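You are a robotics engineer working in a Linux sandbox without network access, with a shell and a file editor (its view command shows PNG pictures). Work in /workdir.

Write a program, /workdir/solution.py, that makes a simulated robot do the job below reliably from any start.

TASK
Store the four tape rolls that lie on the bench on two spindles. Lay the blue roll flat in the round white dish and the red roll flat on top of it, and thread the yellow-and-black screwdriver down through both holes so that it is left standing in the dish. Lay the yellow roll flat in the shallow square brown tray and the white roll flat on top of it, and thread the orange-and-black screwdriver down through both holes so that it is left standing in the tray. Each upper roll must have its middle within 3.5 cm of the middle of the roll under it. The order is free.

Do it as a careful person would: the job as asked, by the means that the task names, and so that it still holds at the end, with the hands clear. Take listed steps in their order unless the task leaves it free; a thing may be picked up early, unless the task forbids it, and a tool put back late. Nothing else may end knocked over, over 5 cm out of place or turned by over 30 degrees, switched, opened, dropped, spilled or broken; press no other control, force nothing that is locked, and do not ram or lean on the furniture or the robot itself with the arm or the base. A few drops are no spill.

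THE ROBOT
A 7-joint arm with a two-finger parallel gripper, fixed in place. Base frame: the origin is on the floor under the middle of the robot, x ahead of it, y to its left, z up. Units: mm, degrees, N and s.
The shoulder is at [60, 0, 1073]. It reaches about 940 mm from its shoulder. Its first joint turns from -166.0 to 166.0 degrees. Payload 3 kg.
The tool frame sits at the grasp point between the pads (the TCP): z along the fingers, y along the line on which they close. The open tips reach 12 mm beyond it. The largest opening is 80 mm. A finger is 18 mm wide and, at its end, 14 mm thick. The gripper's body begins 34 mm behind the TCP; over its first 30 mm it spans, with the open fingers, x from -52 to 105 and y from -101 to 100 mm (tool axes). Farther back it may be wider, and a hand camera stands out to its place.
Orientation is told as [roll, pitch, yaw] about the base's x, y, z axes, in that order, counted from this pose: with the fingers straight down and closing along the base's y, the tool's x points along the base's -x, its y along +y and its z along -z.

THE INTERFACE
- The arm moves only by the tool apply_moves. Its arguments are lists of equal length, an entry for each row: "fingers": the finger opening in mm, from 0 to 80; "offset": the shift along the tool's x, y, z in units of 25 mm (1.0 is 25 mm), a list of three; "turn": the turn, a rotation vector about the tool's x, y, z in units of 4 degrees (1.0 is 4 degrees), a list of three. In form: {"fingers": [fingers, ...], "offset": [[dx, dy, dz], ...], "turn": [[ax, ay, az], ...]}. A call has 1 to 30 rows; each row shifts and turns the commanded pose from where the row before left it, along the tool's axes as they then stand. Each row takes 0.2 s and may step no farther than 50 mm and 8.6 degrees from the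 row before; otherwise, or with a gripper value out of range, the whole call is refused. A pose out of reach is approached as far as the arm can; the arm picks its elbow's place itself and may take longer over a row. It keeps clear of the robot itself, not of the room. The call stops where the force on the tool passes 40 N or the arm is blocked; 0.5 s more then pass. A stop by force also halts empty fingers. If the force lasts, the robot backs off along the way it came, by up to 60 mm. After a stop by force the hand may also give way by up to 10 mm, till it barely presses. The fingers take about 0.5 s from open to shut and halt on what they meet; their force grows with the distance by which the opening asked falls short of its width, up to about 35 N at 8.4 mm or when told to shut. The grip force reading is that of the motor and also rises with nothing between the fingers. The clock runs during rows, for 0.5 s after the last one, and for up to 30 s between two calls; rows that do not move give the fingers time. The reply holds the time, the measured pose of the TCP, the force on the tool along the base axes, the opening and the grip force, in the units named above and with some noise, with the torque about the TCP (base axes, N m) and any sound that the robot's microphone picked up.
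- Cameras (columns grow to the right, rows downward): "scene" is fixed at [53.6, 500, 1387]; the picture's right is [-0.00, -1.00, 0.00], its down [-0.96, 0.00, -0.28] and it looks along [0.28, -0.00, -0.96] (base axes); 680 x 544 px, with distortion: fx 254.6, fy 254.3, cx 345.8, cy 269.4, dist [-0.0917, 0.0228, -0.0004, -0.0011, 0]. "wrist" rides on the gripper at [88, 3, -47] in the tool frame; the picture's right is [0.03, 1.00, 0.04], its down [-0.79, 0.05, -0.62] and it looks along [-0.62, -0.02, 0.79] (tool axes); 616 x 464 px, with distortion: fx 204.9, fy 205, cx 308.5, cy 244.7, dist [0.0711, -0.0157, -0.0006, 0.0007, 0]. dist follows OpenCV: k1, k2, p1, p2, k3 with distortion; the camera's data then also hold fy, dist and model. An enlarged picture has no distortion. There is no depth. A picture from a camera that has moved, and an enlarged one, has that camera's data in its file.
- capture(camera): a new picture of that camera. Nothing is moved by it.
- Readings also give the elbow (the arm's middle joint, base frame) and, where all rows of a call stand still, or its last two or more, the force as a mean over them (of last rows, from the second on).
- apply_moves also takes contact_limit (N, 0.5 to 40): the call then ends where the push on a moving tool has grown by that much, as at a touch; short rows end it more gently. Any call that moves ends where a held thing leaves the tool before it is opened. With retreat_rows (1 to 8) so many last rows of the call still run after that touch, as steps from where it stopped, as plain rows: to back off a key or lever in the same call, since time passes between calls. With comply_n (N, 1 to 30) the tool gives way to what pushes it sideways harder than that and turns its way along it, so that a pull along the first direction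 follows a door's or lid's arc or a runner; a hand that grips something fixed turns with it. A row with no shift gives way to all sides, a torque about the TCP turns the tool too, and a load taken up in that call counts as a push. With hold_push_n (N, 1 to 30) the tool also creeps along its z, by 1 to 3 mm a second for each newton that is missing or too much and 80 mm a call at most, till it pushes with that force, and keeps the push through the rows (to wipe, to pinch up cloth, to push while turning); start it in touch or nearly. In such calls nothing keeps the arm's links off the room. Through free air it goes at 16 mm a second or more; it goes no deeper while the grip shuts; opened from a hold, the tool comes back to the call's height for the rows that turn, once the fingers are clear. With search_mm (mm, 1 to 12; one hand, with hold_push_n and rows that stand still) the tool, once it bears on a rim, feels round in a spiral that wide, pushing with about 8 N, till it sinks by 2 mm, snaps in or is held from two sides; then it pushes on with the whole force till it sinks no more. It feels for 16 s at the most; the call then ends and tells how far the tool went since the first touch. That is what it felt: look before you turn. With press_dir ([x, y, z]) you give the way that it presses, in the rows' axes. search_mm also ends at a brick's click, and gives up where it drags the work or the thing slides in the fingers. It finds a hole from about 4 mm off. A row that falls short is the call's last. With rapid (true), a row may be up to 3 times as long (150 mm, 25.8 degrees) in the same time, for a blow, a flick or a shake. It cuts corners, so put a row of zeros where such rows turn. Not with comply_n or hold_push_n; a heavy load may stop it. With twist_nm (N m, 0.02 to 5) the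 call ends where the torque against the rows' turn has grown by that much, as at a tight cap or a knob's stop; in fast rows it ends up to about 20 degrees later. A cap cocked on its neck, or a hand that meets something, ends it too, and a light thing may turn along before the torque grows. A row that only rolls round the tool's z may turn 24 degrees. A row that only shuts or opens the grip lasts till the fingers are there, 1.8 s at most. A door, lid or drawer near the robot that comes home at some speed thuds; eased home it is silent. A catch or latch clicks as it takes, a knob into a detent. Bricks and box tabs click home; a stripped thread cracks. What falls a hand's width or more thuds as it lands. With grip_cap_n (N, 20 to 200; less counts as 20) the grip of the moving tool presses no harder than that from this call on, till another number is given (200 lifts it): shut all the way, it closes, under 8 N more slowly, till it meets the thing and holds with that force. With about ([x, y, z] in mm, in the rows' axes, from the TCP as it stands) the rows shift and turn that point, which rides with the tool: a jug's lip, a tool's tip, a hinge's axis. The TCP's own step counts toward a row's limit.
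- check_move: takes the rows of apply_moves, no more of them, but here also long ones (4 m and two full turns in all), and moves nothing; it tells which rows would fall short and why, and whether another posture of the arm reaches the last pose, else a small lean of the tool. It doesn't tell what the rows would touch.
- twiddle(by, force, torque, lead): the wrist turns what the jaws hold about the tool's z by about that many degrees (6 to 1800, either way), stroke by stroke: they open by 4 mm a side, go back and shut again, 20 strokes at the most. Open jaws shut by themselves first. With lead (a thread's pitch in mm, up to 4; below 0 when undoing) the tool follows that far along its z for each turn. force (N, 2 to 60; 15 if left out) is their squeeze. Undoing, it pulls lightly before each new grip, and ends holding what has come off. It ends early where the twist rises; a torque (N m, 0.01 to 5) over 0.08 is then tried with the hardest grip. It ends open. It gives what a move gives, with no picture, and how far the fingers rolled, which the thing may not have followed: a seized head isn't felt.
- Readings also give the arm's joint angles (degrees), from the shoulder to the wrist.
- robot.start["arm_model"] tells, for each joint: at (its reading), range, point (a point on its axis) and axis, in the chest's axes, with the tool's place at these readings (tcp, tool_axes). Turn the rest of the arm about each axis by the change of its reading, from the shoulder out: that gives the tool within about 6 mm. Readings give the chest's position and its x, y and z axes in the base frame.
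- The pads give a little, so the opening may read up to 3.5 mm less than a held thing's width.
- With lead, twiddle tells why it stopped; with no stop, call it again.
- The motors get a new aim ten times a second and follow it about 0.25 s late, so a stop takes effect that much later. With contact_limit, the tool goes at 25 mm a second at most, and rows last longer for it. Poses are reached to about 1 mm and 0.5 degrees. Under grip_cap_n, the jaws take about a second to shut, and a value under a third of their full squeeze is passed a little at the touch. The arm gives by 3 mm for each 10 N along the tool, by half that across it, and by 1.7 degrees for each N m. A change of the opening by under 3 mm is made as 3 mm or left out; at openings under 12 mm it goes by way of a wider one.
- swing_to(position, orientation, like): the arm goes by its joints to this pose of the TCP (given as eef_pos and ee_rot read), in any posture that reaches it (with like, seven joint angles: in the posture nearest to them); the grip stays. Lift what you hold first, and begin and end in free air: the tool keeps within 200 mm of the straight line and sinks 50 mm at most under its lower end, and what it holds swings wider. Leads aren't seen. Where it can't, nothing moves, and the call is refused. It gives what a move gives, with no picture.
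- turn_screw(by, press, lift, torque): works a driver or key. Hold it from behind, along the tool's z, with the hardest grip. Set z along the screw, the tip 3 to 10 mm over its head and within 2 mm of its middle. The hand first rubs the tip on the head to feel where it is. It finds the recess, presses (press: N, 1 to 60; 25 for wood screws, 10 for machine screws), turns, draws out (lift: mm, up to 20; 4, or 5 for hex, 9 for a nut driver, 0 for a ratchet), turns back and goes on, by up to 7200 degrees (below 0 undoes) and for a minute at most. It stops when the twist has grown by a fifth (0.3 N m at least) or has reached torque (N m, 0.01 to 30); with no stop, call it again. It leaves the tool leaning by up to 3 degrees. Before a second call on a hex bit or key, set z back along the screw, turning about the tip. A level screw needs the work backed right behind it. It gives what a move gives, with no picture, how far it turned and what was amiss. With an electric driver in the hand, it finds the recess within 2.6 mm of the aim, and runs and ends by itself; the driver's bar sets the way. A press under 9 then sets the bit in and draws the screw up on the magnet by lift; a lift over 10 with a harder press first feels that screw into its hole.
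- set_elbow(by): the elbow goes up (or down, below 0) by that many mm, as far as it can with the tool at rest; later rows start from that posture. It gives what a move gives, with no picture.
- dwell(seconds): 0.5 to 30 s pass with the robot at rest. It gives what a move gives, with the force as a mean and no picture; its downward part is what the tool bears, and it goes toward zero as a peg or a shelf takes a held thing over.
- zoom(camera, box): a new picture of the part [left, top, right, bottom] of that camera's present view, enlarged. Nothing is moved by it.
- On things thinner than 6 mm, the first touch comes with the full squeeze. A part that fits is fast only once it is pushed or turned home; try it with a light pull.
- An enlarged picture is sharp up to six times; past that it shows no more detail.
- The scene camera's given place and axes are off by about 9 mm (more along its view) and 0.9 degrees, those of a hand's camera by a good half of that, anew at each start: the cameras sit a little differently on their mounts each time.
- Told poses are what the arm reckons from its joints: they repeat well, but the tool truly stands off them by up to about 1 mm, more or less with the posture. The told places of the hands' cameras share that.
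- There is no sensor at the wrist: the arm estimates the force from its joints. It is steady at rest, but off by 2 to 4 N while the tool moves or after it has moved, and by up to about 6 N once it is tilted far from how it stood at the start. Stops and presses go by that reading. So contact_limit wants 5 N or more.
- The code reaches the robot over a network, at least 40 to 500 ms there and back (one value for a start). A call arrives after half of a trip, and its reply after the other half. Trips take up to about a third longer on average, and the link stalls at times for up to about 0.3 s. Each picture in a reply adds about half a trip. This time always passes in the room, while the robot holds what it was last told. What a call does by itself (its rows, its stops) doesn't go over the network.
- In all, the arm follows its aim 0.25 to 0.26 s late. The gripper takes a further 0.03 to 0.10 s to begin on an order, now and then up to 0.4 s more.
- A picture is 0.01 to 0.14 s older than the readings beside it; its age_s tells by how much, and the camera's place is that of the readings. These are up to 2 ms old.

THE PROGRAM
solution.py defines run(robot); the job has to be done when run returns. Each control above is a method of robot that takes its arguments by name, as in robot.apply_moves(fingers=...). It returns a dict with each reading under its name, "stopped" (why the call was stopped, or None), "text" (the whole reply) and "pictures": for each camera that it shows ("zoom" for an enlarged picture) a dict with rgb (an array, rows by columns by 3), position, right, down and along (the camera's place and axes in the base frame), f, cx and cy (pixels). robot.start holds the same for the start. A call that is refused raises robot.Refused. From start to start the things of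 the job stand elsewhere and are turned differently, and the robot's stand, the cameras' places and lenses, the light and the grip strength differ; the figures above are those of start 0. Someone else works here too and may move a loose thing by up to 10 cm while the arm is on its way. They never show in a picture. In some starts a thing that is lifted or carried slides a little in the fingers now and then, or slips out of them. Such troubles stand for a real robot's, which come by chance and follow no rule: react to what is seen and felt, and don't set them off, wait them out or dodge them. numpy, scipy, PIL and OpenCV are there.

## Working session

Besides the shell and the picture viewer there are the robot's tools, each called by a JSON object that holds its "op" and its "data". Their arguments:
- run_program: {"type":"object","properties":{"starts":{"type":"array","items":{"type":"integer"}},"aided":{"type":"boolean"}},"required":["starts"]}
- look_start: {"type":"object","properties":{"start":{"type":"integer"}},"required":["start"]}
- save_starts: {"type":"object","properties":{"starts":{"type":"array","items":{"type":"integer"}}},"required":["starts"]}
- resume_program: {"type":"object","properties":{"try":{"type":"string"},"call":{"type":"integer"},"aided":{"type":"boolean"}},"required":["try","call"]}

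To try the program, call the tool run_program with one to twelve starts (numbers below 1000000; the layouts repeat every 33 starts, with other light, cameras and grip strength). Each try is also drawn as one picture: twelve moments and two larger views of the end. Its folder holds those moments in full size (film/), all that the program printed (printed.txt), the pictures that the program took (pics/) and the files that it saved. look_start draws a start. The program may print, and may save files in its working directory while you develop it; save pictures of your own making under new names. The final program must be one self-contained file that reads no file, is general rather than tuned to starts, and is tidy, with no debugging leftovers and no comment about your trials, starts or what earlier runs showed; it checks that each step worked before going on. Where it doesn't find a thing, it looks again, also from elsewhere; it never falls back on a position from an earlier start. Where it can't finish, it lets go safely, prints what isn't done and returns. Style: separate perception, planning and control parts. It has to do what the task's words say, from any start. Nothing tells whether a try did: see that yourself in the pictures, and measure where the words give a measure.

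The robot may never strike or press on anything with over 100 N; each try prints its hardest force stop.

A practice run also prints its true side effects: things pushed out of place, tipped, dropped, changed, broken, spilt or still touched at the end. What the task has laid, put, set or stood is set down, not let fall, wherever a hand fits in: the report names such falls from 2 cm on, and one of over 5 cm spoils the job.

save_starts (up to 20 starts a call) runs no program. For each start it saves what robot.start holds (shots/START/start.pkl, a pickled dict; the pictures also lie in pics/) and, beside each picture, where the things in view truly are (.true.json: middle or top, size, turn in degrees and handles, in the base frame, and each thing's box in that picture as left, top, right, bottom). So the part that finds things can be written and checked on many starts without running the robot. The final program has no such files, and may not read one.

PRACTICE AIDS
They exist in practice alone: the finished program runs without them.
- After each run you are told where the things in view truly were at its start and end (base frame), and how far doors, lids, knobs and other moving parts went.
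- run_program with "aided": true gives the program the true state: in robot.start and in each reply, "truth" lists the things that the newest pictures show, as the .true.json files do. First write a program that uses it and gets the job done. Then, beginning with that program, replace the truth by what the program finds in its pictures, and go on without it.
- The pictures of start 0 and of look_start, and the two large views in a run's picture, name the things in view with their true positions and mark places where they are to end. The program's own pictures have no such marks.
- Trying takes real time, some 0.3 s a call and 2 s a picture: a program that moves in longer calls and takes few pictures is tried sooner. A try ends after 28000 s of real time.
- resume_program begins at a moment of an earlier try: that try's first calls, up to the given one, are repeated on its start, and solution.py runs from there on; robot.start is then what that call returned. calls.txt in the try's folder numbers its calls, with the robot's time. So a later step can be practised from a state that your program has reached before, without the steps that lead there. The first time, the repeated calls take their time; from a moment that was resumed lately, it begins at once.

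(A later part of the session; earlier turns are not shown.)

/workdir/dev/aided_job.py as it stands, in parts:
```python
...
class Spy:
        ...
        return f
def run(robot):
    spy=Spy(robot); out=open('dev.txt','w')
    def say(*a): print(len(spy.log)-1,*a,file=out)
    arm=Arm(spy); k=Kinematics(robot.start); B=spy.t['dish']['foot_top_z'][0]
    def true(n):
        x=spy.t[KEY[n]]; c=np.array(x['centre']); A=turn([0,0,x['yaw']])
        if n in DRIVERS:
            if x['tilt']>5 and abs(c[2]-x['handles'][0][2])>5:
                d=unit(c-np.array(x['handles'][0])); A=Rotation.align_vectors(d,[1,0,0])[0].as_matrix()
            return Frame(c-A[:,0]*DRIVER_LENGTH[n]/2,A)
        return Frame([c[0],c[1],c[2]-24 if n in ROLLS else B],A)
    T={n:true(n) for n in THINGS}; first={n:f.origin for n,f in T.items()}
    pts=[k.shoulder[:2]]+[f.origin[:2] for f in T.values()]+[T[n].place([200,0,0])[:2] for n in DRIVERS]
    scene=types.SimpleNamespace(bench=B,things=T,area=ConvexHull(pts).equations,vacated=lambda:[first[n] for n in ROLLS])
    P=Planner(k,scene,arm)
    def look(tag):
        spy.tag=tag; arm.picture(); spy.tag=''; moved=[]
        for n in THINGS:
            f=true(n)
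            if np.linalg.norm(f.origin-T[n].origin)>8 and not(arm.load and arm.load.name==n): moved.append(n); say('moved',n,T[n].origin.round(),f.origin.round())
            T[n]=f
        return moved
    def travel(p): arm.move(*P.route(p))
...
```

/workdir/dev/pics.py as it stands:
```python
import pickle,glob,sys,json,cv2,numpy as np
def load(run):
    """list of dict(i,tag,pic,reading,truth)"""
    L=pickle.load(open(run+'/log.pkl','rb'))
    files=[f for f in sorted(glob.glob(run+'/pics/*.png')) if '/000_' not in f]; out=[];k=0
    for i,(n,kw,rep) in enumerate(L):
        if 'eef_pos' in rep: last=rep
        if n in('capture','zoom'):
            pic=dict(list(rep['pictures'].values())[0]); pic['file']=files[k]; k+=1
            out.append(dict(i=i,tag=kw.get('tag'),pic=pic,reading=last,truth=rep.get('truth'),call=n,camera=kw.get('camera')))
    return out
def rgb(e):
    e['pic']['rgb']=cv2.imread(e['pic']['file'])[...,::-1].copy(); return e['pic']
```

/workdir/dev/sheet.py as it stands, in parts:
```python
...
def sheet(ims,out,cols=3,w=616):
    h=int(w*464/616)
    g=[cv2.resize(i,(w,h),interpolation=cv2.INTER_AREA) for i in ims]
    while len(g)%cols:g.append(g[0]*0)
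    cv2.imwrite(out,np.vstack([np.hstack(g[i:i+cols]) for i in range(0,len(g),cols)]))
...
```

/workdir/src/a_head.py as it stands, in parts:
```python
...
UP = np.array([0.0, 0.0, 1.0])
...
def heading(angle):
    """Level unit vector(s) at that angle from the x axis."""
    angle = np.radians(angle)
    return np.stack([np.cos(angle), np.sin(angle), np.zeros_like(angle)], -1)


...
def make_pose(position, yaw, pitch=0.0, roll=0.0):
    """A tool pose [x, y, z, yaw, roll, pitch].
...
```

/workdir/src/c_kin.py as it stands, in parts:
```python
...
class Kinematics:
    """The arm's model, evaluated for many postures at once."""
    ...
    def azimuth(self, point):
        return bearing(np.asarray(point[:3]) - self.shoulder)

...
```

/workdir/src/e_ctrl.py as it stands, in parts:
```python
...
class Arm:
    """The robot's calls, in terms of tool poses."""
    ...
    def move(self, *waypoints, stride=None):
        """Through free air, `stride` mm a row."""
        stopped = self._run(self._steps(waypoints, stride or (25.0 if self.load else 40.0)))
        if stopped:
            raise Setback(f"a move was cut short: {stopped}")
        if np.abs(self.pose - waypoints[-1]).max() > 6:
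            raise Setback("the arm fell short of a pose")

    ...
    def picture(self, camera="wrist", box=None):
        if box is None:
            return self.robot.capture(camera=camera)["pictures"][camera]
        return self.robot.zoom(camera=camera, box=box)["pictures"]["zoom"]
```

```bash
cd /workdir && cat dev/sheet.py dev/carton.py; python3 -c "
import sys; sys.path.insert(0,'dev')
import pics
L=pics.load('runs/009_start2')
for e in L: print(e['i'],e['tag'],e['pic']['file'].split('/')[-1],[round(v) for v in e['reading']['eef_pos']],[round(v) for v in e['reading']['ee_rot']])
print({k:v for k,v in L[0]['pic'].items()})
"; python3 dev/sheet.py 3 616 runs/009_start2/pics/000_scene.png runs/009_start2/pics/000_wrist.png $(ls runs/009_start2/pics/*.png | sed -n 3,6p)
```

```text
import sys,cv2,numpy as np
def sheet(ims,out,cols=3,w=616):
    h=int(w*464/616)
    g=[cv2.resize(i,(w,h),interpolation=cv2.INTER_AREA) for i in ims]
    while len(g)%cols:g.append(g[0]*0)
    cv2.imwrite(out,np.vstack([np.hstack(g[i:i+cols]) for i in range(0,len(g),cols)]))
if __name__=='__main__':
    sheet([cv2.imread(f) for f in sys.argv[3:]],'/workdir/view/s.png',int(sys.argv[1]),int(sys.argv[2]))
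import pickle,sys,numpy as np
for r in sys.argv[1:]:
    L=pickle.load(open(r+'/log.pkl','rb')); prev={}; print(r); pos=None
    for i,(n,kw,rep) in enumerate(L):
        if 'eef_pos' in rep: pos=np.round(rep['eef_pos']+rep['ee_rot'])
        for x in rep.get('truth',[]):
            if x['name'] in('order carton','order carton front flap','order carton right flap'):
                p=prev.get(x['name'])
                if p is None or np.abs(np.subtract(p[1],x['centre'])).max()>2: print('  ',p and p[0],i,x['name'][6:],x['centre'],x.get('now',x.get('yaw')),(x.get('handles',x.get('size')),x.get('axis')) if p is None else pos)
                prev[x['name']]=(i,x['centre'])
2 survey 002_wrist.png [599, 153, 1130] [0, 0, 16]
4 survey 004_wrist.png [470, 381, 1130] [0, 0, 43]
6 survey 007_wrist.png [253, 526, 1130] [0, 0, 70]
8 calib 009_wrist.png [595, 309, 1026] [20, 0, -32]
10 calib 012_wrist.png [563, 444, 1020] [-25, 0, 48]
12 calib 014_wrist.png [562, 326, 1024] [-22, 0, 133]
14 calib 017_wrist.png [538, 329, 1017] [0, 25, -152]
16 hover blue roll 019_wrist.png [590, 298, 934] [0, 0, -155]
22 over blue roll|white dish 027_wrist.png [680, 439, 924] [0, 0, 68]
27 placed blue roll 033_wrist.png [679, 438, 963] [0, 0, 68]
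29 hover yellow roll 035_wrist.png [387, 600, 933] [0, 0, 65]
35 over yellow roll|brown tray 043_wrist.png [492, 496, 923] [0, 0, 2]
40 placed yellow roll 050_wrist.png [492, 495, 943] [0, 0, 1]
42 hover white roll 052_wrist.png [771, 323, 935] [0, 0, -3]
48 over white roll|yellow roll 060_wrist.png [492, 497, 945] [0, 0, 1]
53 placed white roll 066_wrist.png [489, 496, 992] [0, 0, 1]
55 hover red roll 069_wrist.png [764, 153, 933] [0, 0, 40]
61 over red roll|blue roll 077_wrist.png [615, 486, 967] [0, 0, 38]
66 placed red roll 083_wrist.png [614, 485, 1013] [0, 0, 37]
68 hover yellow screwdriver 086_wrist.png [311, 762, 931] [0, 4, -137]
72 gripped yellow screwdriver 090_wrist.png [312, 764, 837] [0, 4, -137]
76 aside yellow screwdriver|red roll 096_wrist.png [493, 299, 1159] [0, 80, -173]
78 over yellow screwdriver|red roll 098_wrist.png [654, 455, 1142] [-10, 89, 178]
85 threaded yellow screwdriver 107_wrist.png [633, 450, 1096] [-3, 83, -176]
87 hover orange screwdriver 110_wrist.png [225, 795, 929] [-24, 0, 146]
96 fetched orange screwdriver 120_wrist.png [307, 656, 932] [-24, 0, 146]
98 hover orange screwdriver 122_wrist.png [319, 703, 933] [0, 0, 145]
102 gripped orange screwdriver 127_wrist.png [318, 702, 836] [0, 0, 145]
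105 aside orange screwdriver|white roll 131_wrist.png [282, 540, 1142] [0, 80, 141]
107 over orange screwdriver|white roll 133_wrist.png [503, 531, 1111] [-3, 85, 139]
114 threaded orange screwdriver 141_wrist.png [487, 544, 1081] [1, 78, 142]
116 hover orange screwdriver 143_wrist.png [556, 490, 1068] [0, 41, 143]
120 gripped orange screwdriver 148_wrist.png [555, 490, 972] [0, 41, 142]
123 aside orange screwdriver|white roll 151_wrist.png [282, 539, 1141] [1, 80, 142]
125 over orange screwdriver|white roll 154_wrist.png [502, 533, 1112] [-6, 85, 135]
132 threaded orange screwdriver 162_wrist.png [487, 544, 1082] [-1, 78, 141]
134 inspect white dish 164_wrist.png [627, 463, 1130] [0, 0, 143]
136 inspect brown tray 166_wrist.png [478, 550, 1111] [0, 0, 141]
{'position': array([ 517.7,  124.9, 1178.1]), 'right': array([-0.3246,  0.9455,  0.0271]), 'down': array([0.7551, 0.2417, 0.6093]), 'along': array([ 0.5696,  0.2183, -0.7924]), 'f': 230.7, 'cx': 294.1, 'cy': 230.2, 'fy': 230.2, 'dist': array([ 0.0288, -0.0123,  0.    ,  0.0006,  0.    ]), 'model': 'radial', 'age_s': 0.022, 'file': 'runs/009_start2/pics/002_wrist.png'}
```

View /workdir/view/s.png

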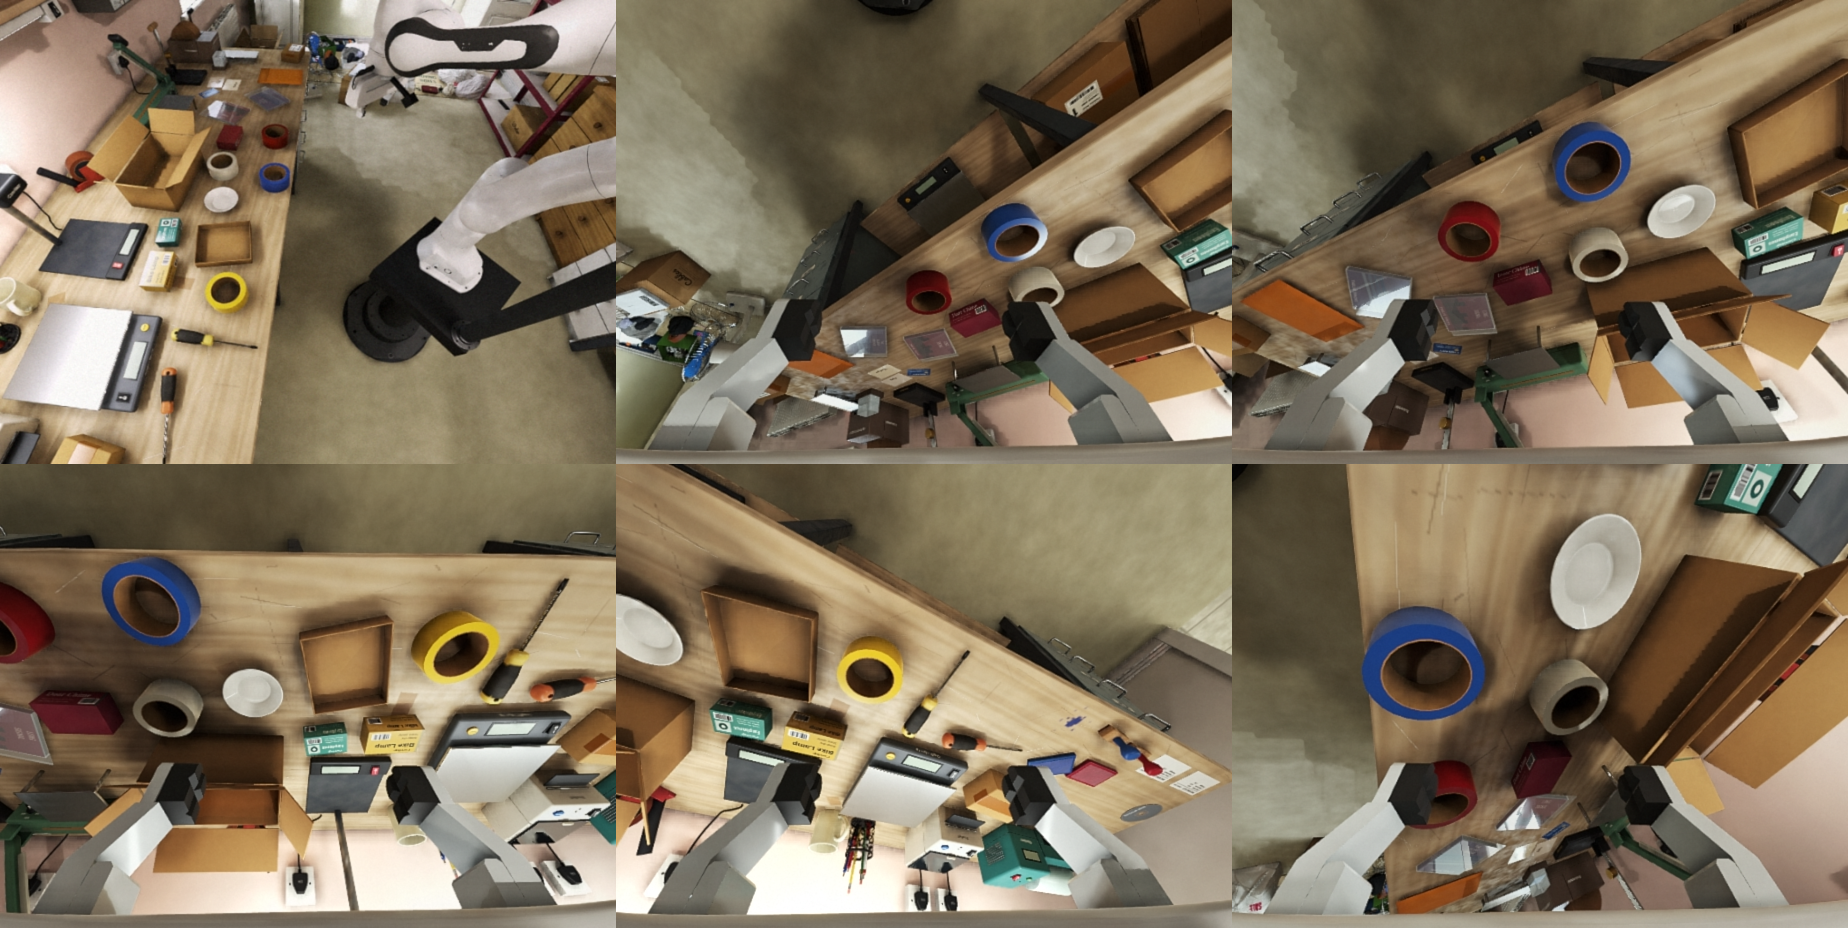

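```bash
cd /workdir && python3 -c "
import pickle,numpy as np,glob,cv2,json
for s in range(33):
    S=pickle.load(open(f'shots/{s}/start.pkl','rb')); p=S['pictures']['scene']; w=S['pictures']['wrist']
    q=p['position']; e=np.array(S['eef_pos'])
    print(s,'cam az%d r%d z%d'%(np.degrees(np.arctan2(q[1],q[0]-60)),np.hypot(q[0]-60,q[1]),q[2]),'eef',e.round(),np.round(S['ee_rot']),'wf',w['f'],w['rgb'].shape[:2],(w['position']-e).round(),w['along'].round(2))
for f in sorted(glob.glob('runs/005_start0/pics/*.png'))[:14]: print(f,cv2.imread(f).shape)
"; ls runs/005_start0/pics | head -30
```

```text
0 cam az90 r500 z1387 eef [ 414.   71. 1128.] [0. 0. 0.] wf 204.9 (464, 616) [-87.   2.  47.] [ 0.62 -0.02 -0.79]
1 cam az75 r665 z1540 eef [ 156.  519. 1095.] [0. 0. 0.] wf 208.2 (464, 616) [-92.  -3.  48.] [ 0.59  0.05 -0.81]
2 cam az90 r645 z1549 eef [ 434.   53. 1137.] [0. 0. 0.] wf 230.7 (464, 616) [-86.  -5.  48.] [ 0.61  0.05 -0.79]
3 cam az-61 r726 z1547 eef [ 350.  437. 1085.] [ 0.  0. -0.] wf 202.2 (464, 616) [-85.  -6.  46.] [ 0.49  0.01 -0.87]
4 cam az90 r500 z1397 eef [ 360.  184. 1127.] [0. 0. 0.] wf 248.2 (464, 616) [-92.  -3.  49.] [ 0.62  0.04 -0.78]
5 cam az-90 r495 z1547 eef [ 430.  193. 1092.] [ 0.  0. -0.] wf 221.5 (464, 616) [-86.   1.  45.] [ 0.58  0.06 -0.82]
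6 cam az75 r668 z1548 eef [ 431.   26. 1087.] [ 0.  0. -0.] wf 238.2 (464, 616) [-90.   2.  47.] [ 0.59  0.01 -0.81]
7 cam az62 r729 z1552 eef [ 438.  208. 1063.] [0. 0. 0.] wf 221.8 (464, 616) [-94.  -6.  48.] [ 0.52  0.07 -0.85]
8 cam az-62 r723 z1557 eef [  90.  474. 1208.] [0. 0. 0.] wf 241.2 (464, 616) [-87.  -5.  46.] [ 0.49 -0.04 -0.87]
9 cam az75 r666 z1542 eef [ 176.  395. 1121.] [0. 0. 0.] wf 219.0 (464, 616) [-87.  -4.  46.] [ 0.49  0.06 -0.87]
10 cam az75 r664 z1397 eef [ 408.   28. 1095.] [0. 0. 0.] wf 213.6 (464, 616) [-92.   2.  48.] [ 0.51 -0.02 -0.86]
11 cam az62 r729 z1390 eef [ 333.  353. 1076.] [0. 0. 0.] wf 208.9 (464, 616) [-89.  -6.  48.] [ 0.61 -0.03 -0.79]
12 cam az72 r523 z1554 eef [ 479.   76. 1052.] [0. 0. 0.] wf 208.6 (464, 616) [-91.  -3.  48.] [ 0.5  -0.01 -0.86]
13 cam az90 r648 z1392 eef [ 459.    3. 1093.] [0. 0. 0.] wf 204.8 (464, 616) [-92.  -1.  47.] [ 0.6  0.  -0.8]
14 cam az75 r668 z1550 eef [ 359.  327. 1057.] [0. 0. 0.] wf 251.1 (464, 616) [-89.  -8.  44.] [ 0.57 -0.03 -0.82]
15 cam az55 r602 z1541 eef [ 110.  369. 1117.] [0. 0. 0.] wf 254.8 (464, 616) [-91.  -0.  46.] [ 0.59  0.02 -0.81]
16 cam az55 r601 z1547 eef [  74.  384. 1074.] [0. 0. 0.] wf 267.6 (464, 616) [-87.   4.  46.] [ 0.61  0.05 -0.79]
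17 cam az62 r731 z1396 eef [ 165.  465. 1085.] [-0.  0.  0.] wf 286.4 (464, 616) [-85.   1.  45.] [ 0.63  0.05 -0.78]
18 cam az-75 r658 z1555 eef [ 366.  318. 1091.] [0. 0. 0.] wf 266.8 (464, 616) [-95.   1.  48.] [ 0.54 -0.05 -0.84]
19 cam az62 r731 z1545 eef [  48.  445. 1093.] [0. 0. 0.] wf 209.2 (464, 616) [-91.   6.  48.] [ 0.61  0.07 -0.79]
20 cam az72 r527 z1385 eef [ 379.  148. 1116.] [0. 0. 0.] wf 265.5 (464, 616) [-86.   2.  46.] [ 0.5   0.02 -0.86]
21 cam az-75 r660 z1552 eef [ 294.  477. 1110.] [0. 0. 0.] wf 237.2 (464, 616) [-87.   5.  46.] [ 0.5  -0.01 -0.87]
22 cam az62 r728 z1550 eef [ 449.   72. 1109.] [-0.  0. -0.] wf 232.0 (464, 616) [-87.  -6.  49.] [ 0.51  0.02 -0.86]
23 cam az-90 r491 z1546 eef [ 418.  271. 1140.] [0. 0. 0.] wf 235.6 (464, 616) [-85.   5.  46.] [ 0.63  0.   -0.78]
24 cam az76 r666 z1386 eef [  30.  384. 1141.] [0. 0. 0.] wf 234.6 (464, 616) [-86.  -6.  48.] [ 0.63 -0.06 -0.77]
25 cam az76 r666 z1555 eef [ 195.  377. 1140.] [ 0.  0. -0.] wf 240.7 (464, 616) [-83.  -2.  42.] [ 0.5   0.06 -0.86]
26 cam az71 r525 z1549 eef [ 490.   30. 1048.] [0. 0. 0.] wf 286.7 (464, 616) [-92.   5.  45.] [ 0.59  0.06 -0.81]
27 cam az-75 r660 z1543 eef [ 386.  139. 1110.] [0. 0. 0.] wf 215.8 (464, 616) [-85.  -5.  43.] [ 0.54 -0.02 -0.84]
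28 cam az55 r602 z1385 eef [ 401.  383. 1083.] [ 0. -0. -0.] wf 201.9 (464, 616) [-92.   1.  44.] [ 0.61  0.02 -0.79]
29 cam az62 r729 z1397 eef [ 297.  384. 1119.] [ 0.  0. -0.] wf 265.7 (464, 616) [-91.  -6.  43.] [ 0.51  0.04 -0.86]
30 cam az62 r730 z1554 eef [  51.  454. 1068.] [0. 0. 0.] wf 204.3 (464, 616) [-88.  -4.  45.] [ 0.54  0.01 -0.84]
31 cam az76 r666 z1386 eef [ 176.  440. 1153.] [ 0.  0. -0.] wf 243.8 (464, 616) [-91.  -4.  46.] [ 0.52 -0.04 -0.85]
32 cam az55 r604 z1555 eef [ 167.  409. 1120.] [ 0.  0. -0.] wf 242.7 (464, 616) [-92.   6.  47.] [ 0.59  0.03 -0.81]
runs/005_start0/pics/080_wrist.png (464, 616, 3)
runs/005_start0/pics/085_wrist.png (464, 616, 3)
runs/005_start0/pics/086_zoom.png (462, 616, 3)
runs/005_start0/pics/089_wrist.png (464, 616, 3)
runs/005_start0/pics/090_zoom.png (462, 616, 3)
runs/005_start0/pics/095_wrist.png (464, 616, 3)
runs/005_start0/pics/098_wrist.png (464, 616, 3)
runs/005_start0/pics/103_wrist.png (464, 616, 3)
runs/005_start0/pics/104_scene.png (544, 680, 3)
runs/005_start0/pics/108_wrist.png (464, 616, 3)
runs/005_start0/pics/109_zoom.png (545, 680, 3)
runs/005_start0/pics/116_wrist.png (464, 616, 3)
runs/005_start0/pics/119_zoom.png (545, 680, 3)
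runs/005_start0/pics/123_wrist.png (464, 616, 3)
080_wrist.json
080_wrist.png
085_wrist.json
085_wrist.png
086_zoom.json
086_zoom.png
089_wrist.json
089_wrist.png
090_zoom.json
090_zoom.png
095_wrist.json
095_wrist.png
098_wrist.json
098_wrist.png
103_wrist.json
103_wrist.png
104_scene.json
104_scene.png
108_wrist.json
108_wrist.png
109_zoom.json
109_zoom.png
116_wrist.json
116_wrist.png
119_zoom.json
119_zoom.png
123_wrist.json
123_wrist.png
124_zoom.json
124_zoom.png
```

```bash
cd /workdir && python3 - <<'E'
s=open('dev/aided_job.py').read()
head=s[:s.index('def run(robot):')]
open('dev/spy.py','w').write(head)
open('dev/collect1.py','w').write('''
def run(robot):
    spy=Spy(robot); arm=Arm(spy); k=Kinematics(robot.start); B=spy.t['dish']['foot_top_z'][0]
    az=k.azimuth(np.mean([spy.t[n]['centre'] for n in('blue','red','yellow','white')],0))+12
    try:
        A=sorted([az-28,az,az+28],key=lambda a:a*np.sign(az-k.azimuth(arm.pose)))
        for tag,r,z,order,b in(('high',540,1073+185,A,42),('low',710,1073+80,A[::-1],32)):
            for a in order:
                c=k.shoulder*[1,1,0]+r*heading(a)+z*UP
                for j,o in enumerate([0*UP]+[b*heading(a+t) for t in(60,180,300)]):
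                    arm.move(make_pose(c+o,a)); spy.tag='%s %d'%(tag,j); arm.picture()
    except Setback as e: print('FATAL',e,arm.pose.round())
    finally:
        spy.log[0]=('start',{},{k:v for k,v in robot.start.items() if k!='pictures'}); pickle.dump(spy.log,open('log.pkl','wb'))
''')
E
cat src/a_head.py src/c_kin.py src/d_plan.py src/e_ctrl.py dev/spy.py dev/collect1.py > solution.py
```

```text
(no output)
```

{"op": "run_program", "data": {"starts": [28,20,8,17,5,19], "aided": true}}

```text
start 28: the program ran to its end; ended at 50 s after 48 calls; force stops 0; side effects: none; picture: runs/010_start28/film.png
truly, at the start (base frame, mm): parcel tape roll middle [566.0, 367.0, 842.0], turned -136.0 degrees; trinket dish middle [500.0, 511.0, 830.0], turned -31.0 degrees; parcel tape roll middle [699.0, 281.0, 842.0], turned -57.0 degrees; flat screwdriver middle [143.0, 765.0, 833.0], turned -143.0 degrees; trinket dish top [500.0, 511.0, 826.0], turned -31.0 degrees; parcel tape roll middle [185.0, 642.0, 842.0], turned 124.0 degrees; brown tray top [392.0, 626.0, 821.0], turned -135.0 degrees; parcel tape roll middle [711.0, 441.0, 842.0], turned -109.0 degrees; cross screwdriver middle [63.0, 838.0, 833.0], turned 62.0 degrees; tray middle [392.0, 626.0, 833.0], turned -135.0 degrees; order carton front flap middle [716.0, 596.0, 968.0], turned to 143.0 degrees (shut 0.0, open 170.0)
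truly, at the end (base frame, mm): parcel tape roll middle [566.0, 367.0, 842.0], turned -136.0 degrees; trinket dish middle [500.0, 511.0, 830.0], turned -31.0 degrees; parcel tape roll middle [699.0, 281.0, 842.0], turned -57.0 degrees; flat screwdriver middle [143.0, 765.0, 833.0], turned -143.0 degrees; trinket dish top [500.0, 511.0, 826.0], turned -31.0 degrees; parcel tape roll middle [185.0, 642.0, 842.0], turned 124.0 degrees; brown tray top [392.0, 626.0, 821.0], turned -135.0 degrees; parcel tape roll middle [711.0, 441.0, 842.0], turned -109.0 degrees; cross screwdriver middle [63.0, 838.0, 833.0], turned 62.0 degrees; order carton front flap middle [716.0, 596.0, 968.0], turned to 143.0 degrees (shut 0.0, open 170.0); order carton right flap middle [918.0, 563.0, 958.0], turned to 153.5 degrees (shut 0.0, open 170.0); door chime box middle [927.0, 442.0, 838.0], turned 6.0 degrees; sleeved disc case middle [1028.0, 303.0, 823.0], turned -57.0 degrees
truly, parts that move: order carton front flap turns from 0 (shut) to 170 (open) degrees: 143 at the start, 143 to 143 on the way, 143 at the end; postal scale tare button slides from 0 (shut) to 3 (open) mm: -0 at the start, -0 to -0 on the way, -0 at the end; postal scale power switch turns from -10 (shut) to 10 (open) degrees: -10 at the start, -10 to -10 on the way, -10 at the end; order carton left flap turns from 0 (shut) to 170 (open) degrees: 128.9 at the start, 128.9 to 128.9 on the way, 128.9 at the end; barcode scanner power switch turns from -10 (shut) to 10 (open) degrees: -10 at the start, -10 to -10 on the way, -10 at the end; order carton right flap turns from 0 (shut) to 170 (open) degrees: 153.5 at the start, 153.5 to 153.5 on the way, 153.5 at the end

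start 20: the program ran to its end; ended at 41 s after 48 calls; force stops 0; side effects: none; picture: runs/010_start20/film.png
truly, at the start (base frame, mm): parcel tape roll middle [648.0, 168.0, 842.0], turned 32.0 degrees; trinket dish middle [615.0, 374.0, 830.0], turned -79.0 degrees; parcel tape roll middle [793.0, 52.0, 842.0], turned -130.0 degrees; flat screwdriver middle [222.0, 625.0, 833.0], turned -132.0 degrees; trinket dish top [615.0, 374.0, 826.0], turned -79.0 degrees; parcel tape roll middle [299.0, 558.0, 842.0], turned -141.0 degrees; brown tray top [468.0, 478.0, 821.0], turned -142.0 degrees; parcel tape roll middle [757.0, 254.0, 842.0], turned -85.0 degrees; cross screwdriver middle [187.0, 806.0, 833.0], turned 148.0 degrees; tray middle [468.0, 478.0, 833.0], turned -142.0 degrees
truly, at the end (base frame, mm): 
truly, parts that move: order carton front flap turns from 0 (shut) to 170 (open) degrees: 127.9 at the start, 127.9 to 127.9 on the way, 127.9 at the end; postal scale tare button slides from 0 (shut) to 3 (open) mm: -0 at the start, -0 to -0 on the way, -0 at the end; barcode scanner power switch turns from -10 (shut) to 10 (open) degrees: -10 at the start, -10 to -10 on the way, -10 at the end; postal scale power switch turns from -10 (shut) to 10 (open) degrees: -10 at the start, -10 to -10 on the way, -10 at the end; order carton right flap turns from 0 (shut) to 170 (open) degrees: 142.8 at the start, 142.8 to 142.8 on the way, 142.8 at the end; order carton left flap turns from 0 (shut) to 170 (open) degrees: 130.1 at the start, 130.1 to 130.1 on the way, 130.1 at the end; order carton back flap turns from 0 (shut) to 170 (open) degrees: 115.2 at the start, 115.2 to 115.2 on the way, 115.2 at the end

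start 8: the program ran to its end; ended at 51 s after 48 calls; force stops 0; side effects: none; picture: runs/010_start8/film.png
truly, at the start (base frame, mm): parcel tape roll middle [593.0, 248.0, 847.0], turned -67.0 degrees; trinket dish middle [660.0, 409.0, 835.0], turned 52.0 degrees; parcel tape roll middle [801.0, 113.0, 847.0], turned -84.0 degrees; flat screwdriver middle [241.0, 684.0, 839.0], turned -145.0 degrees; trinket dish top [660.0, 409.0, 831.0], turned 52.0 degrees; parcel tape roll middle [281.0, 574.0, 847.0], turned 132.0 degrees; brown tray top [455.0, 481.0, 827.0], turned 47.0 degrees; parcel tape roll middle [813.0, 387.0, 847.0], turned -113.0 degrees; cross screwdriver middle [110.0, 798.0, 839.0], turned 46.0 degrees
truly, at the end (base frame, mm): parcel tape roll middle [593.0, 248.0, 847.0], turned -67.0 degrees; trinket dish middle [660.0, 409.0, 835.0], turned 52.0 degrees; parcel tape roll middle [801.0, 113.0, 847.0], turned -84.0 degrees; flat screwdriver middle [241.0, 684.0, 839.0], turned -145.0 degrees; trinket dish top [660.0, 409.0, 831.0], turned 52.0 degrees; parcel tape roll middle [281.0, 574.0, 847.0], turned 132.0 degrees; brown tray top [455.0, 481.0, 827.0], turned 47.0 degrees; parcel tape roll middle [813.0, 387.0, 847.0], turned -113.0 degrees; cross screwdriver middle [110.0, 798.0, 839.0], turned 46.0 degrees; bike lamp box middle [478.0, 713.0, 846.0], turned -73.0 degrees; postal scale tare button middle [436.0, 840.0, 853.0], slid to -0.0 (shut 0.0, open 3.0); order carton left flap middle [647.0, 585.0, 963.0], turned to 154.8 degrees (shut 0.0, open 170.0); postal scale power switch middle [288.0, 912.0, 854.0], turned to -10.0 degrees (shut -10.0, open 10.0); tray middle [455.0, 481.0, 838.0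], turned 47.0 degrees; earphones box middle [576.0, 602.0, 841.0], turned -92.0 degrees; barcode scanner power switch middle [575.0, 805.0, 846.0], turned to -10.0 degrees (shut -10.0, open 10.0)
truly, parts that move: order carton left flap turns from 0 (shut) to 170 (open) degrees: 154.8 at the start, 154.8 to 154.8 on the way, 154.8 at the end; order carton front flap turns from 0 (shut) to 170 (open) degrees: 122.2 at the start, 122.2 to 122.2 on the way, 122.2 at the end; order carton right flap turns from 0 (shut) to 170 (open) degrees: 122.4 at the start, 122.4 to 122.4 on the way, 122.4 at the end; order carton back flap turns from 0 (shut) to 170 (open) degrees: 120.3 at the start, 120.3 to 120.3 on the way, 120.3 at the end; postal scale tare button slides from 0 (shut) to 3 (open) mm: -0 at the start, -0 to -0 on the way, -0 at the end; barcode scanner power switch turns from -10 (shut) to 10 (open) degrees: -10 at the start, -10 to -10 on the way, -10 at the end; postal scale power switch turns from -10 (shut) to 10 (open) degrees: -10 at the start, -10 to -10 on the way, -10 at the end

start 17: the program ran to its end; ended at 51 s after 48 calls; force stops 0; side effects: none; picture: runs/010_start17/film.png
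truly, at the start (base frame, mm): parcel tape roll middle [609.0, 315.0, 852.0], turned 37.0 degrees; trinket dish middle [579.0, 501.0, 840.0], turned -124.0 degrees; parcel tape roll middle [781.0, 233.0, 852.0], turned 1.0 degrees; flat screwdriver middle [188.0, 757.0, 843.0], turned -137.0 degrees; trinket dish top [579.0, 501.0, 836.0], turned -124.0 degrees; parcel tape roll middle [206.0, 662.0, 852.0], turned -43.0 degrees; brown tray top [385.0, 556.0, 831.0], turned 50.0 degrees; parcel tape roll middle [738.0, 450.0, 852.0], turned -130.0 degrees; cross screwdriver middle [89.0, 864.0, 843.0], turned -173.0 degrees; tray middle [385.0, 556.0, 843.0], turned 50.0 degrees; earphones box middle [480.0, 675.0, 845.0], turned -54.0 degrees
truly, at the end (base frame, mm): parcel tape roll middle [609.0, 315.0, 852.0], turned 37.0 degrees; trinket dish middle [579.0, 501.0, 840.0], turned -124.0 degrees; parcel tape roll middle [781.0, 233.0, 852.0], turned 1.0 degrees; flat screwdriver middle [188.0, 757.0, 843.0], turned -137.0 degrees; trinket dish top [579.0, 501.0, 836.0], turned -124.0 degrees; parcel tape roll middle [206.0, 662.0, 852.0], turned -43.0 degrees; brown tray top [385.0, 556.0, 831.0], turned 50.0 degrees; parcel tape roll middle [738.0, 450.0, 852.0], turned -130.0 degrees; cross screwdriver middle [89.0, 864.0, 843.0], turned -173.0 degrees; postal scale tare button middle [285.0, 914.0, 857.0], slid to -0.0 (shut 0.0, open 3.0); tray middle [385.0, 556.0, 843.0], turned 50.0 degrees; earphones box middle [480.0, 675.0, 845.0], turned -54.0 degrees; bike lamp box middle [486.0, 778.0, 850.0], turned -7.0 degrees; postal scale power switch middle [168.0, 1030.0, 859.0], turned to -10.0 degrees (shut -10.0, open 10.0)
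truly, parts that move: order carton left flap turns from 0 (shut) to 170 (open) degrees: 112.9 at the start, 112.9 to 112.9 on the way, 112.9 at the end; order carton front flap turns from 0 (shut) to 170 (open) degrees: 130.4 at the start, 130.4 to 130.4 on the way, 130.4 at the end; order carton back flap turns from 0 (shut) to 170 (open) degrees: 137.9 at the start, 137.9 to 137.9 on the way, 137.9 at the end; barcode scanner power switch turns from -10 (shut) to 10 (open) degrees: -10 at the start, -10 to -10 on the way, -10 at the end; postal scale tare button slides from 0 (shut) to 3 (open) mm: -0 at the start, -0 to -0 on the way, -0 at the end; postal scale power switch turns from -10 (shut) to 10 (open) degrees: -10 at the start, -10 to -10 on the way, -10 at the end

start 5: the program ran to its end; ended at 44 s after 48 calls; force stops 0; side effects: none; picture: runs/010_start5/film.png
truly, at the start (base frame, mm): parcel tape roll middle [593.0, -352.0, 841.0], turned 157.0 degrees; trinket dish middle [750.0, -215.0, 829.0], turned -7.0 degrees; parcel tape roll middle [567.0, -528.0, 841.0], turned -172.0 degrees; flat screwdriver middle [722.0, 237.0, 832.0], turned 169.0 degrees; trinket dish top [750.0, -215.0, 825.0], turned -7.0 degrees; parcel tape roll middle [650.0, 123.0, 841.0], turned 67.0 degrees; brown tray top [727.0, -58.0, 820.0], turned 170.0 degrees; parcel tape roll middle [780.0, -380.0, 841.0], turned -163.0 degrees; cross screwdriver middle [727.0, 359.0, 832.0], turned -44.0 degrees
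truly, at the end (base frame, mm): parcel tape roll middle [593.0, -352.0, 841.0], turned 157.0 degrees; trinket dish middle [750.0, -215.0, 829.0], turned -7.0 degrees; parcel tape roll middle [567.0, -528.0, 841.0], turned -172.0 degrees; flat screwdriver middle [722.0, 237.0, 832.0], turned 169.0 degrees; trinket dish top [750.0, -215.0, 825.0], turned -7.0 degrees; parcel tape roll middle [650.0, 123.0, 841.0], turned 67.0 degrees; brown tray top [727.0, -58.0, 820.0], turned 170.0 degrees; parcel tape roll middle [780.0, -380.0, 841.0], turned -163.0 degrees; cross screwdriver middle [727.0, 359.0, 832.0], turned -44.0 degrees; postal scale tare button middle [931.0, 176.0, 846.0], slid to -0.0 (shut 0.0, open 3.0); bike lamp box middle [892.0, 49.0, 839.0], turned -81.0 degrees; postal scale power switch middle [928.0, 341.0, 848.0], turned to -10.0 degrees (shut -10.0, open 10.0); tray middle [727.0, -58.0, 832.0], turned 170.0 degrees; earphones box middle [902.0, -72.0, 834.0], turned -98.0 degrees; barcode scanner power switch middle [1021.0, 34.0, 840.0], turned to -10.0 degrees (shut -10.0, open 10.0); postal scale middle [1055.0, 258.0, 840.0], turned -89.0 degrees
truly, parts that move: order carton right flap turns from 0 (shut) to 170 (open) degrees: 142.1 at the start, 142.1 to 142.1 on the way, 142.1 at the end; order carton front flap turns from 0 (shut) to 170 (open) degrees: 163.3 at the start, 163.3 to 163.3 on the way, 163.3 at the end; order carton left flap turns from 0 (shut) to 170 (open) degrees: 116.2 at the start, 116.2 to 116.2 on the way, 116.2 at the end; barcode scanner power switch turns from -10 (shut) to 10 (open) degrees: -10 at the start, -10 to -10 on the way, -10 at the end; postal scale tare button slides from 0 (shut) to 3 (open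) mm: -0 at the start, -0 to -0 on the way, -0 at the end; postal scale power switch turns from -10 (shut) to 10 (open) degrees: -10 at the start, -10 to -10 on the way, -10 at the end

start 19: the program ran to its end; ended at 42 s after 48 calls; force stops 0; side effects: none; picture: runs/010_start19/film.png
truly, at the start (base frame, mm): parcel tape roll middle [664.0, 207.0, 841.0], turned 8.0 degrees; trinket dish middle [596.0, 384.0, 829.0], turned 6.0 degrees; parcel tape roll middle [720.0, 52.0, 841.0], turned -23.0 degrees; flat screwdriver middle [299.0, 694.0, 832.0], turned -136.0 degrees; trinket dish top [596.0, 384.0, 825.0], turned 6.0 degrees; parcel tape roll middle [375.0, 601.0, 841.0], turned 121.0 degrees; brown tray top [475.0, 490.0, 820.0], turned -134.0 degrees; parcel tape roll middle [819.0, 313.0, 841.0], turned 149.0 degrees; cross screwdriver middle [235.0, 858.0, 832.0], turned 133.0 degrees
truly, at the end (base frame, mm): parcel tape roll middle [664.0, 207.0, 841.0], turned 8.0 degrees; trinket dish middle [596.0, 384.0, 829.0], turned 6.0 degrees; parcel tape roll middle [720.0, 52.0, 841.0], turned -23.0 degrees; flat screwdriver middle [299.0, 694.0, 832.0], turned -136.0 degrees; trinket dish top [596.0, 384.0, 825.0], turned 6.0 degrees; parcel tape roll middle [375.0, 601.0, 841.0], turned 121.0 degrees; brown tray top [475.0, 490.0, 820.0], turned -134.0 degrees; parcel tape roll middle [819.0, 313.0, 841.0], turned 149.0 degrees; cross screwdriver middle [235.0, 858.0, 832.0], turned 133.0 degrees; postal scale tare button middle [440.0, 778.0, 846.0], slid to -0.0 (shut 0.0, open 3.0); bike lamp box middle [563.0, 710.0, 839.0], turned -49.0 degrees; tray middle [475.0, 490.0, 832.0], turned -134.0 degrees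; postal scale power switch middle [335.0, 905.0, 848.0], turned to -10.0 degrees (shut -10.0, open 10.0); earphones box middle [638.0, 561.0, 834.0], turned -67.0 degrees; barcode scanner power switch middle [645.0, 765.0, 840.0], turned to -10.0 degrees (shut -10.0, open 10.0); postal scale middle [486.0, 919.0, 840.0], turned -50.0 degrees
truly, parts that move: order carton front flap turns from 0 (shut) to 170 (open) degrees: 126.4 at the start, 126.4 to 126.4 on the way, 126.4 at the end; order carton right flap turns from 0 (shut) to 170 (open) degrees: 162.5 at the start, 162.5 to 162.5 on the way, 162.5 at the end; barcode scanner power switch turns from -10 (shut) to 10 (open) degrees: -10 at the start, -10 to -10 on the way, -10 at the end; postal scale tare button slides from 0 (shut) to 3 (open) mm: -0 at the start, -0 to -0 on the way, -0 at the end; postal scale power switch turns from -10 (shut) to 10 (open) degrees: -10 at the start, -10 to -10 on the way, -10 at the end
```

```bash
cd /workdir && python3 - <<'E'
import sys; sys.path.insert(0,'dev')
import pics,sheet,cv2
ims=[]
for s in(8,17):
    L=[e for e in pics.load(f'runs/010_start{s}') if e['tag'][-1]=='0']
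    ims+=[cv2.imread(e['pic']['file']) for e in L]
sheet.sheet(ims,'view/s.png',3,560)
E
ls runs/010_start28/film
```

```text
00_0s.png
01_5s.png
02_11s.png
03_11s.png
04_20s.png
05_25s.png
06_30s.png
07_37s.png
08_44s.png
09_44s.png
10_49s.png
11_50s.png
```

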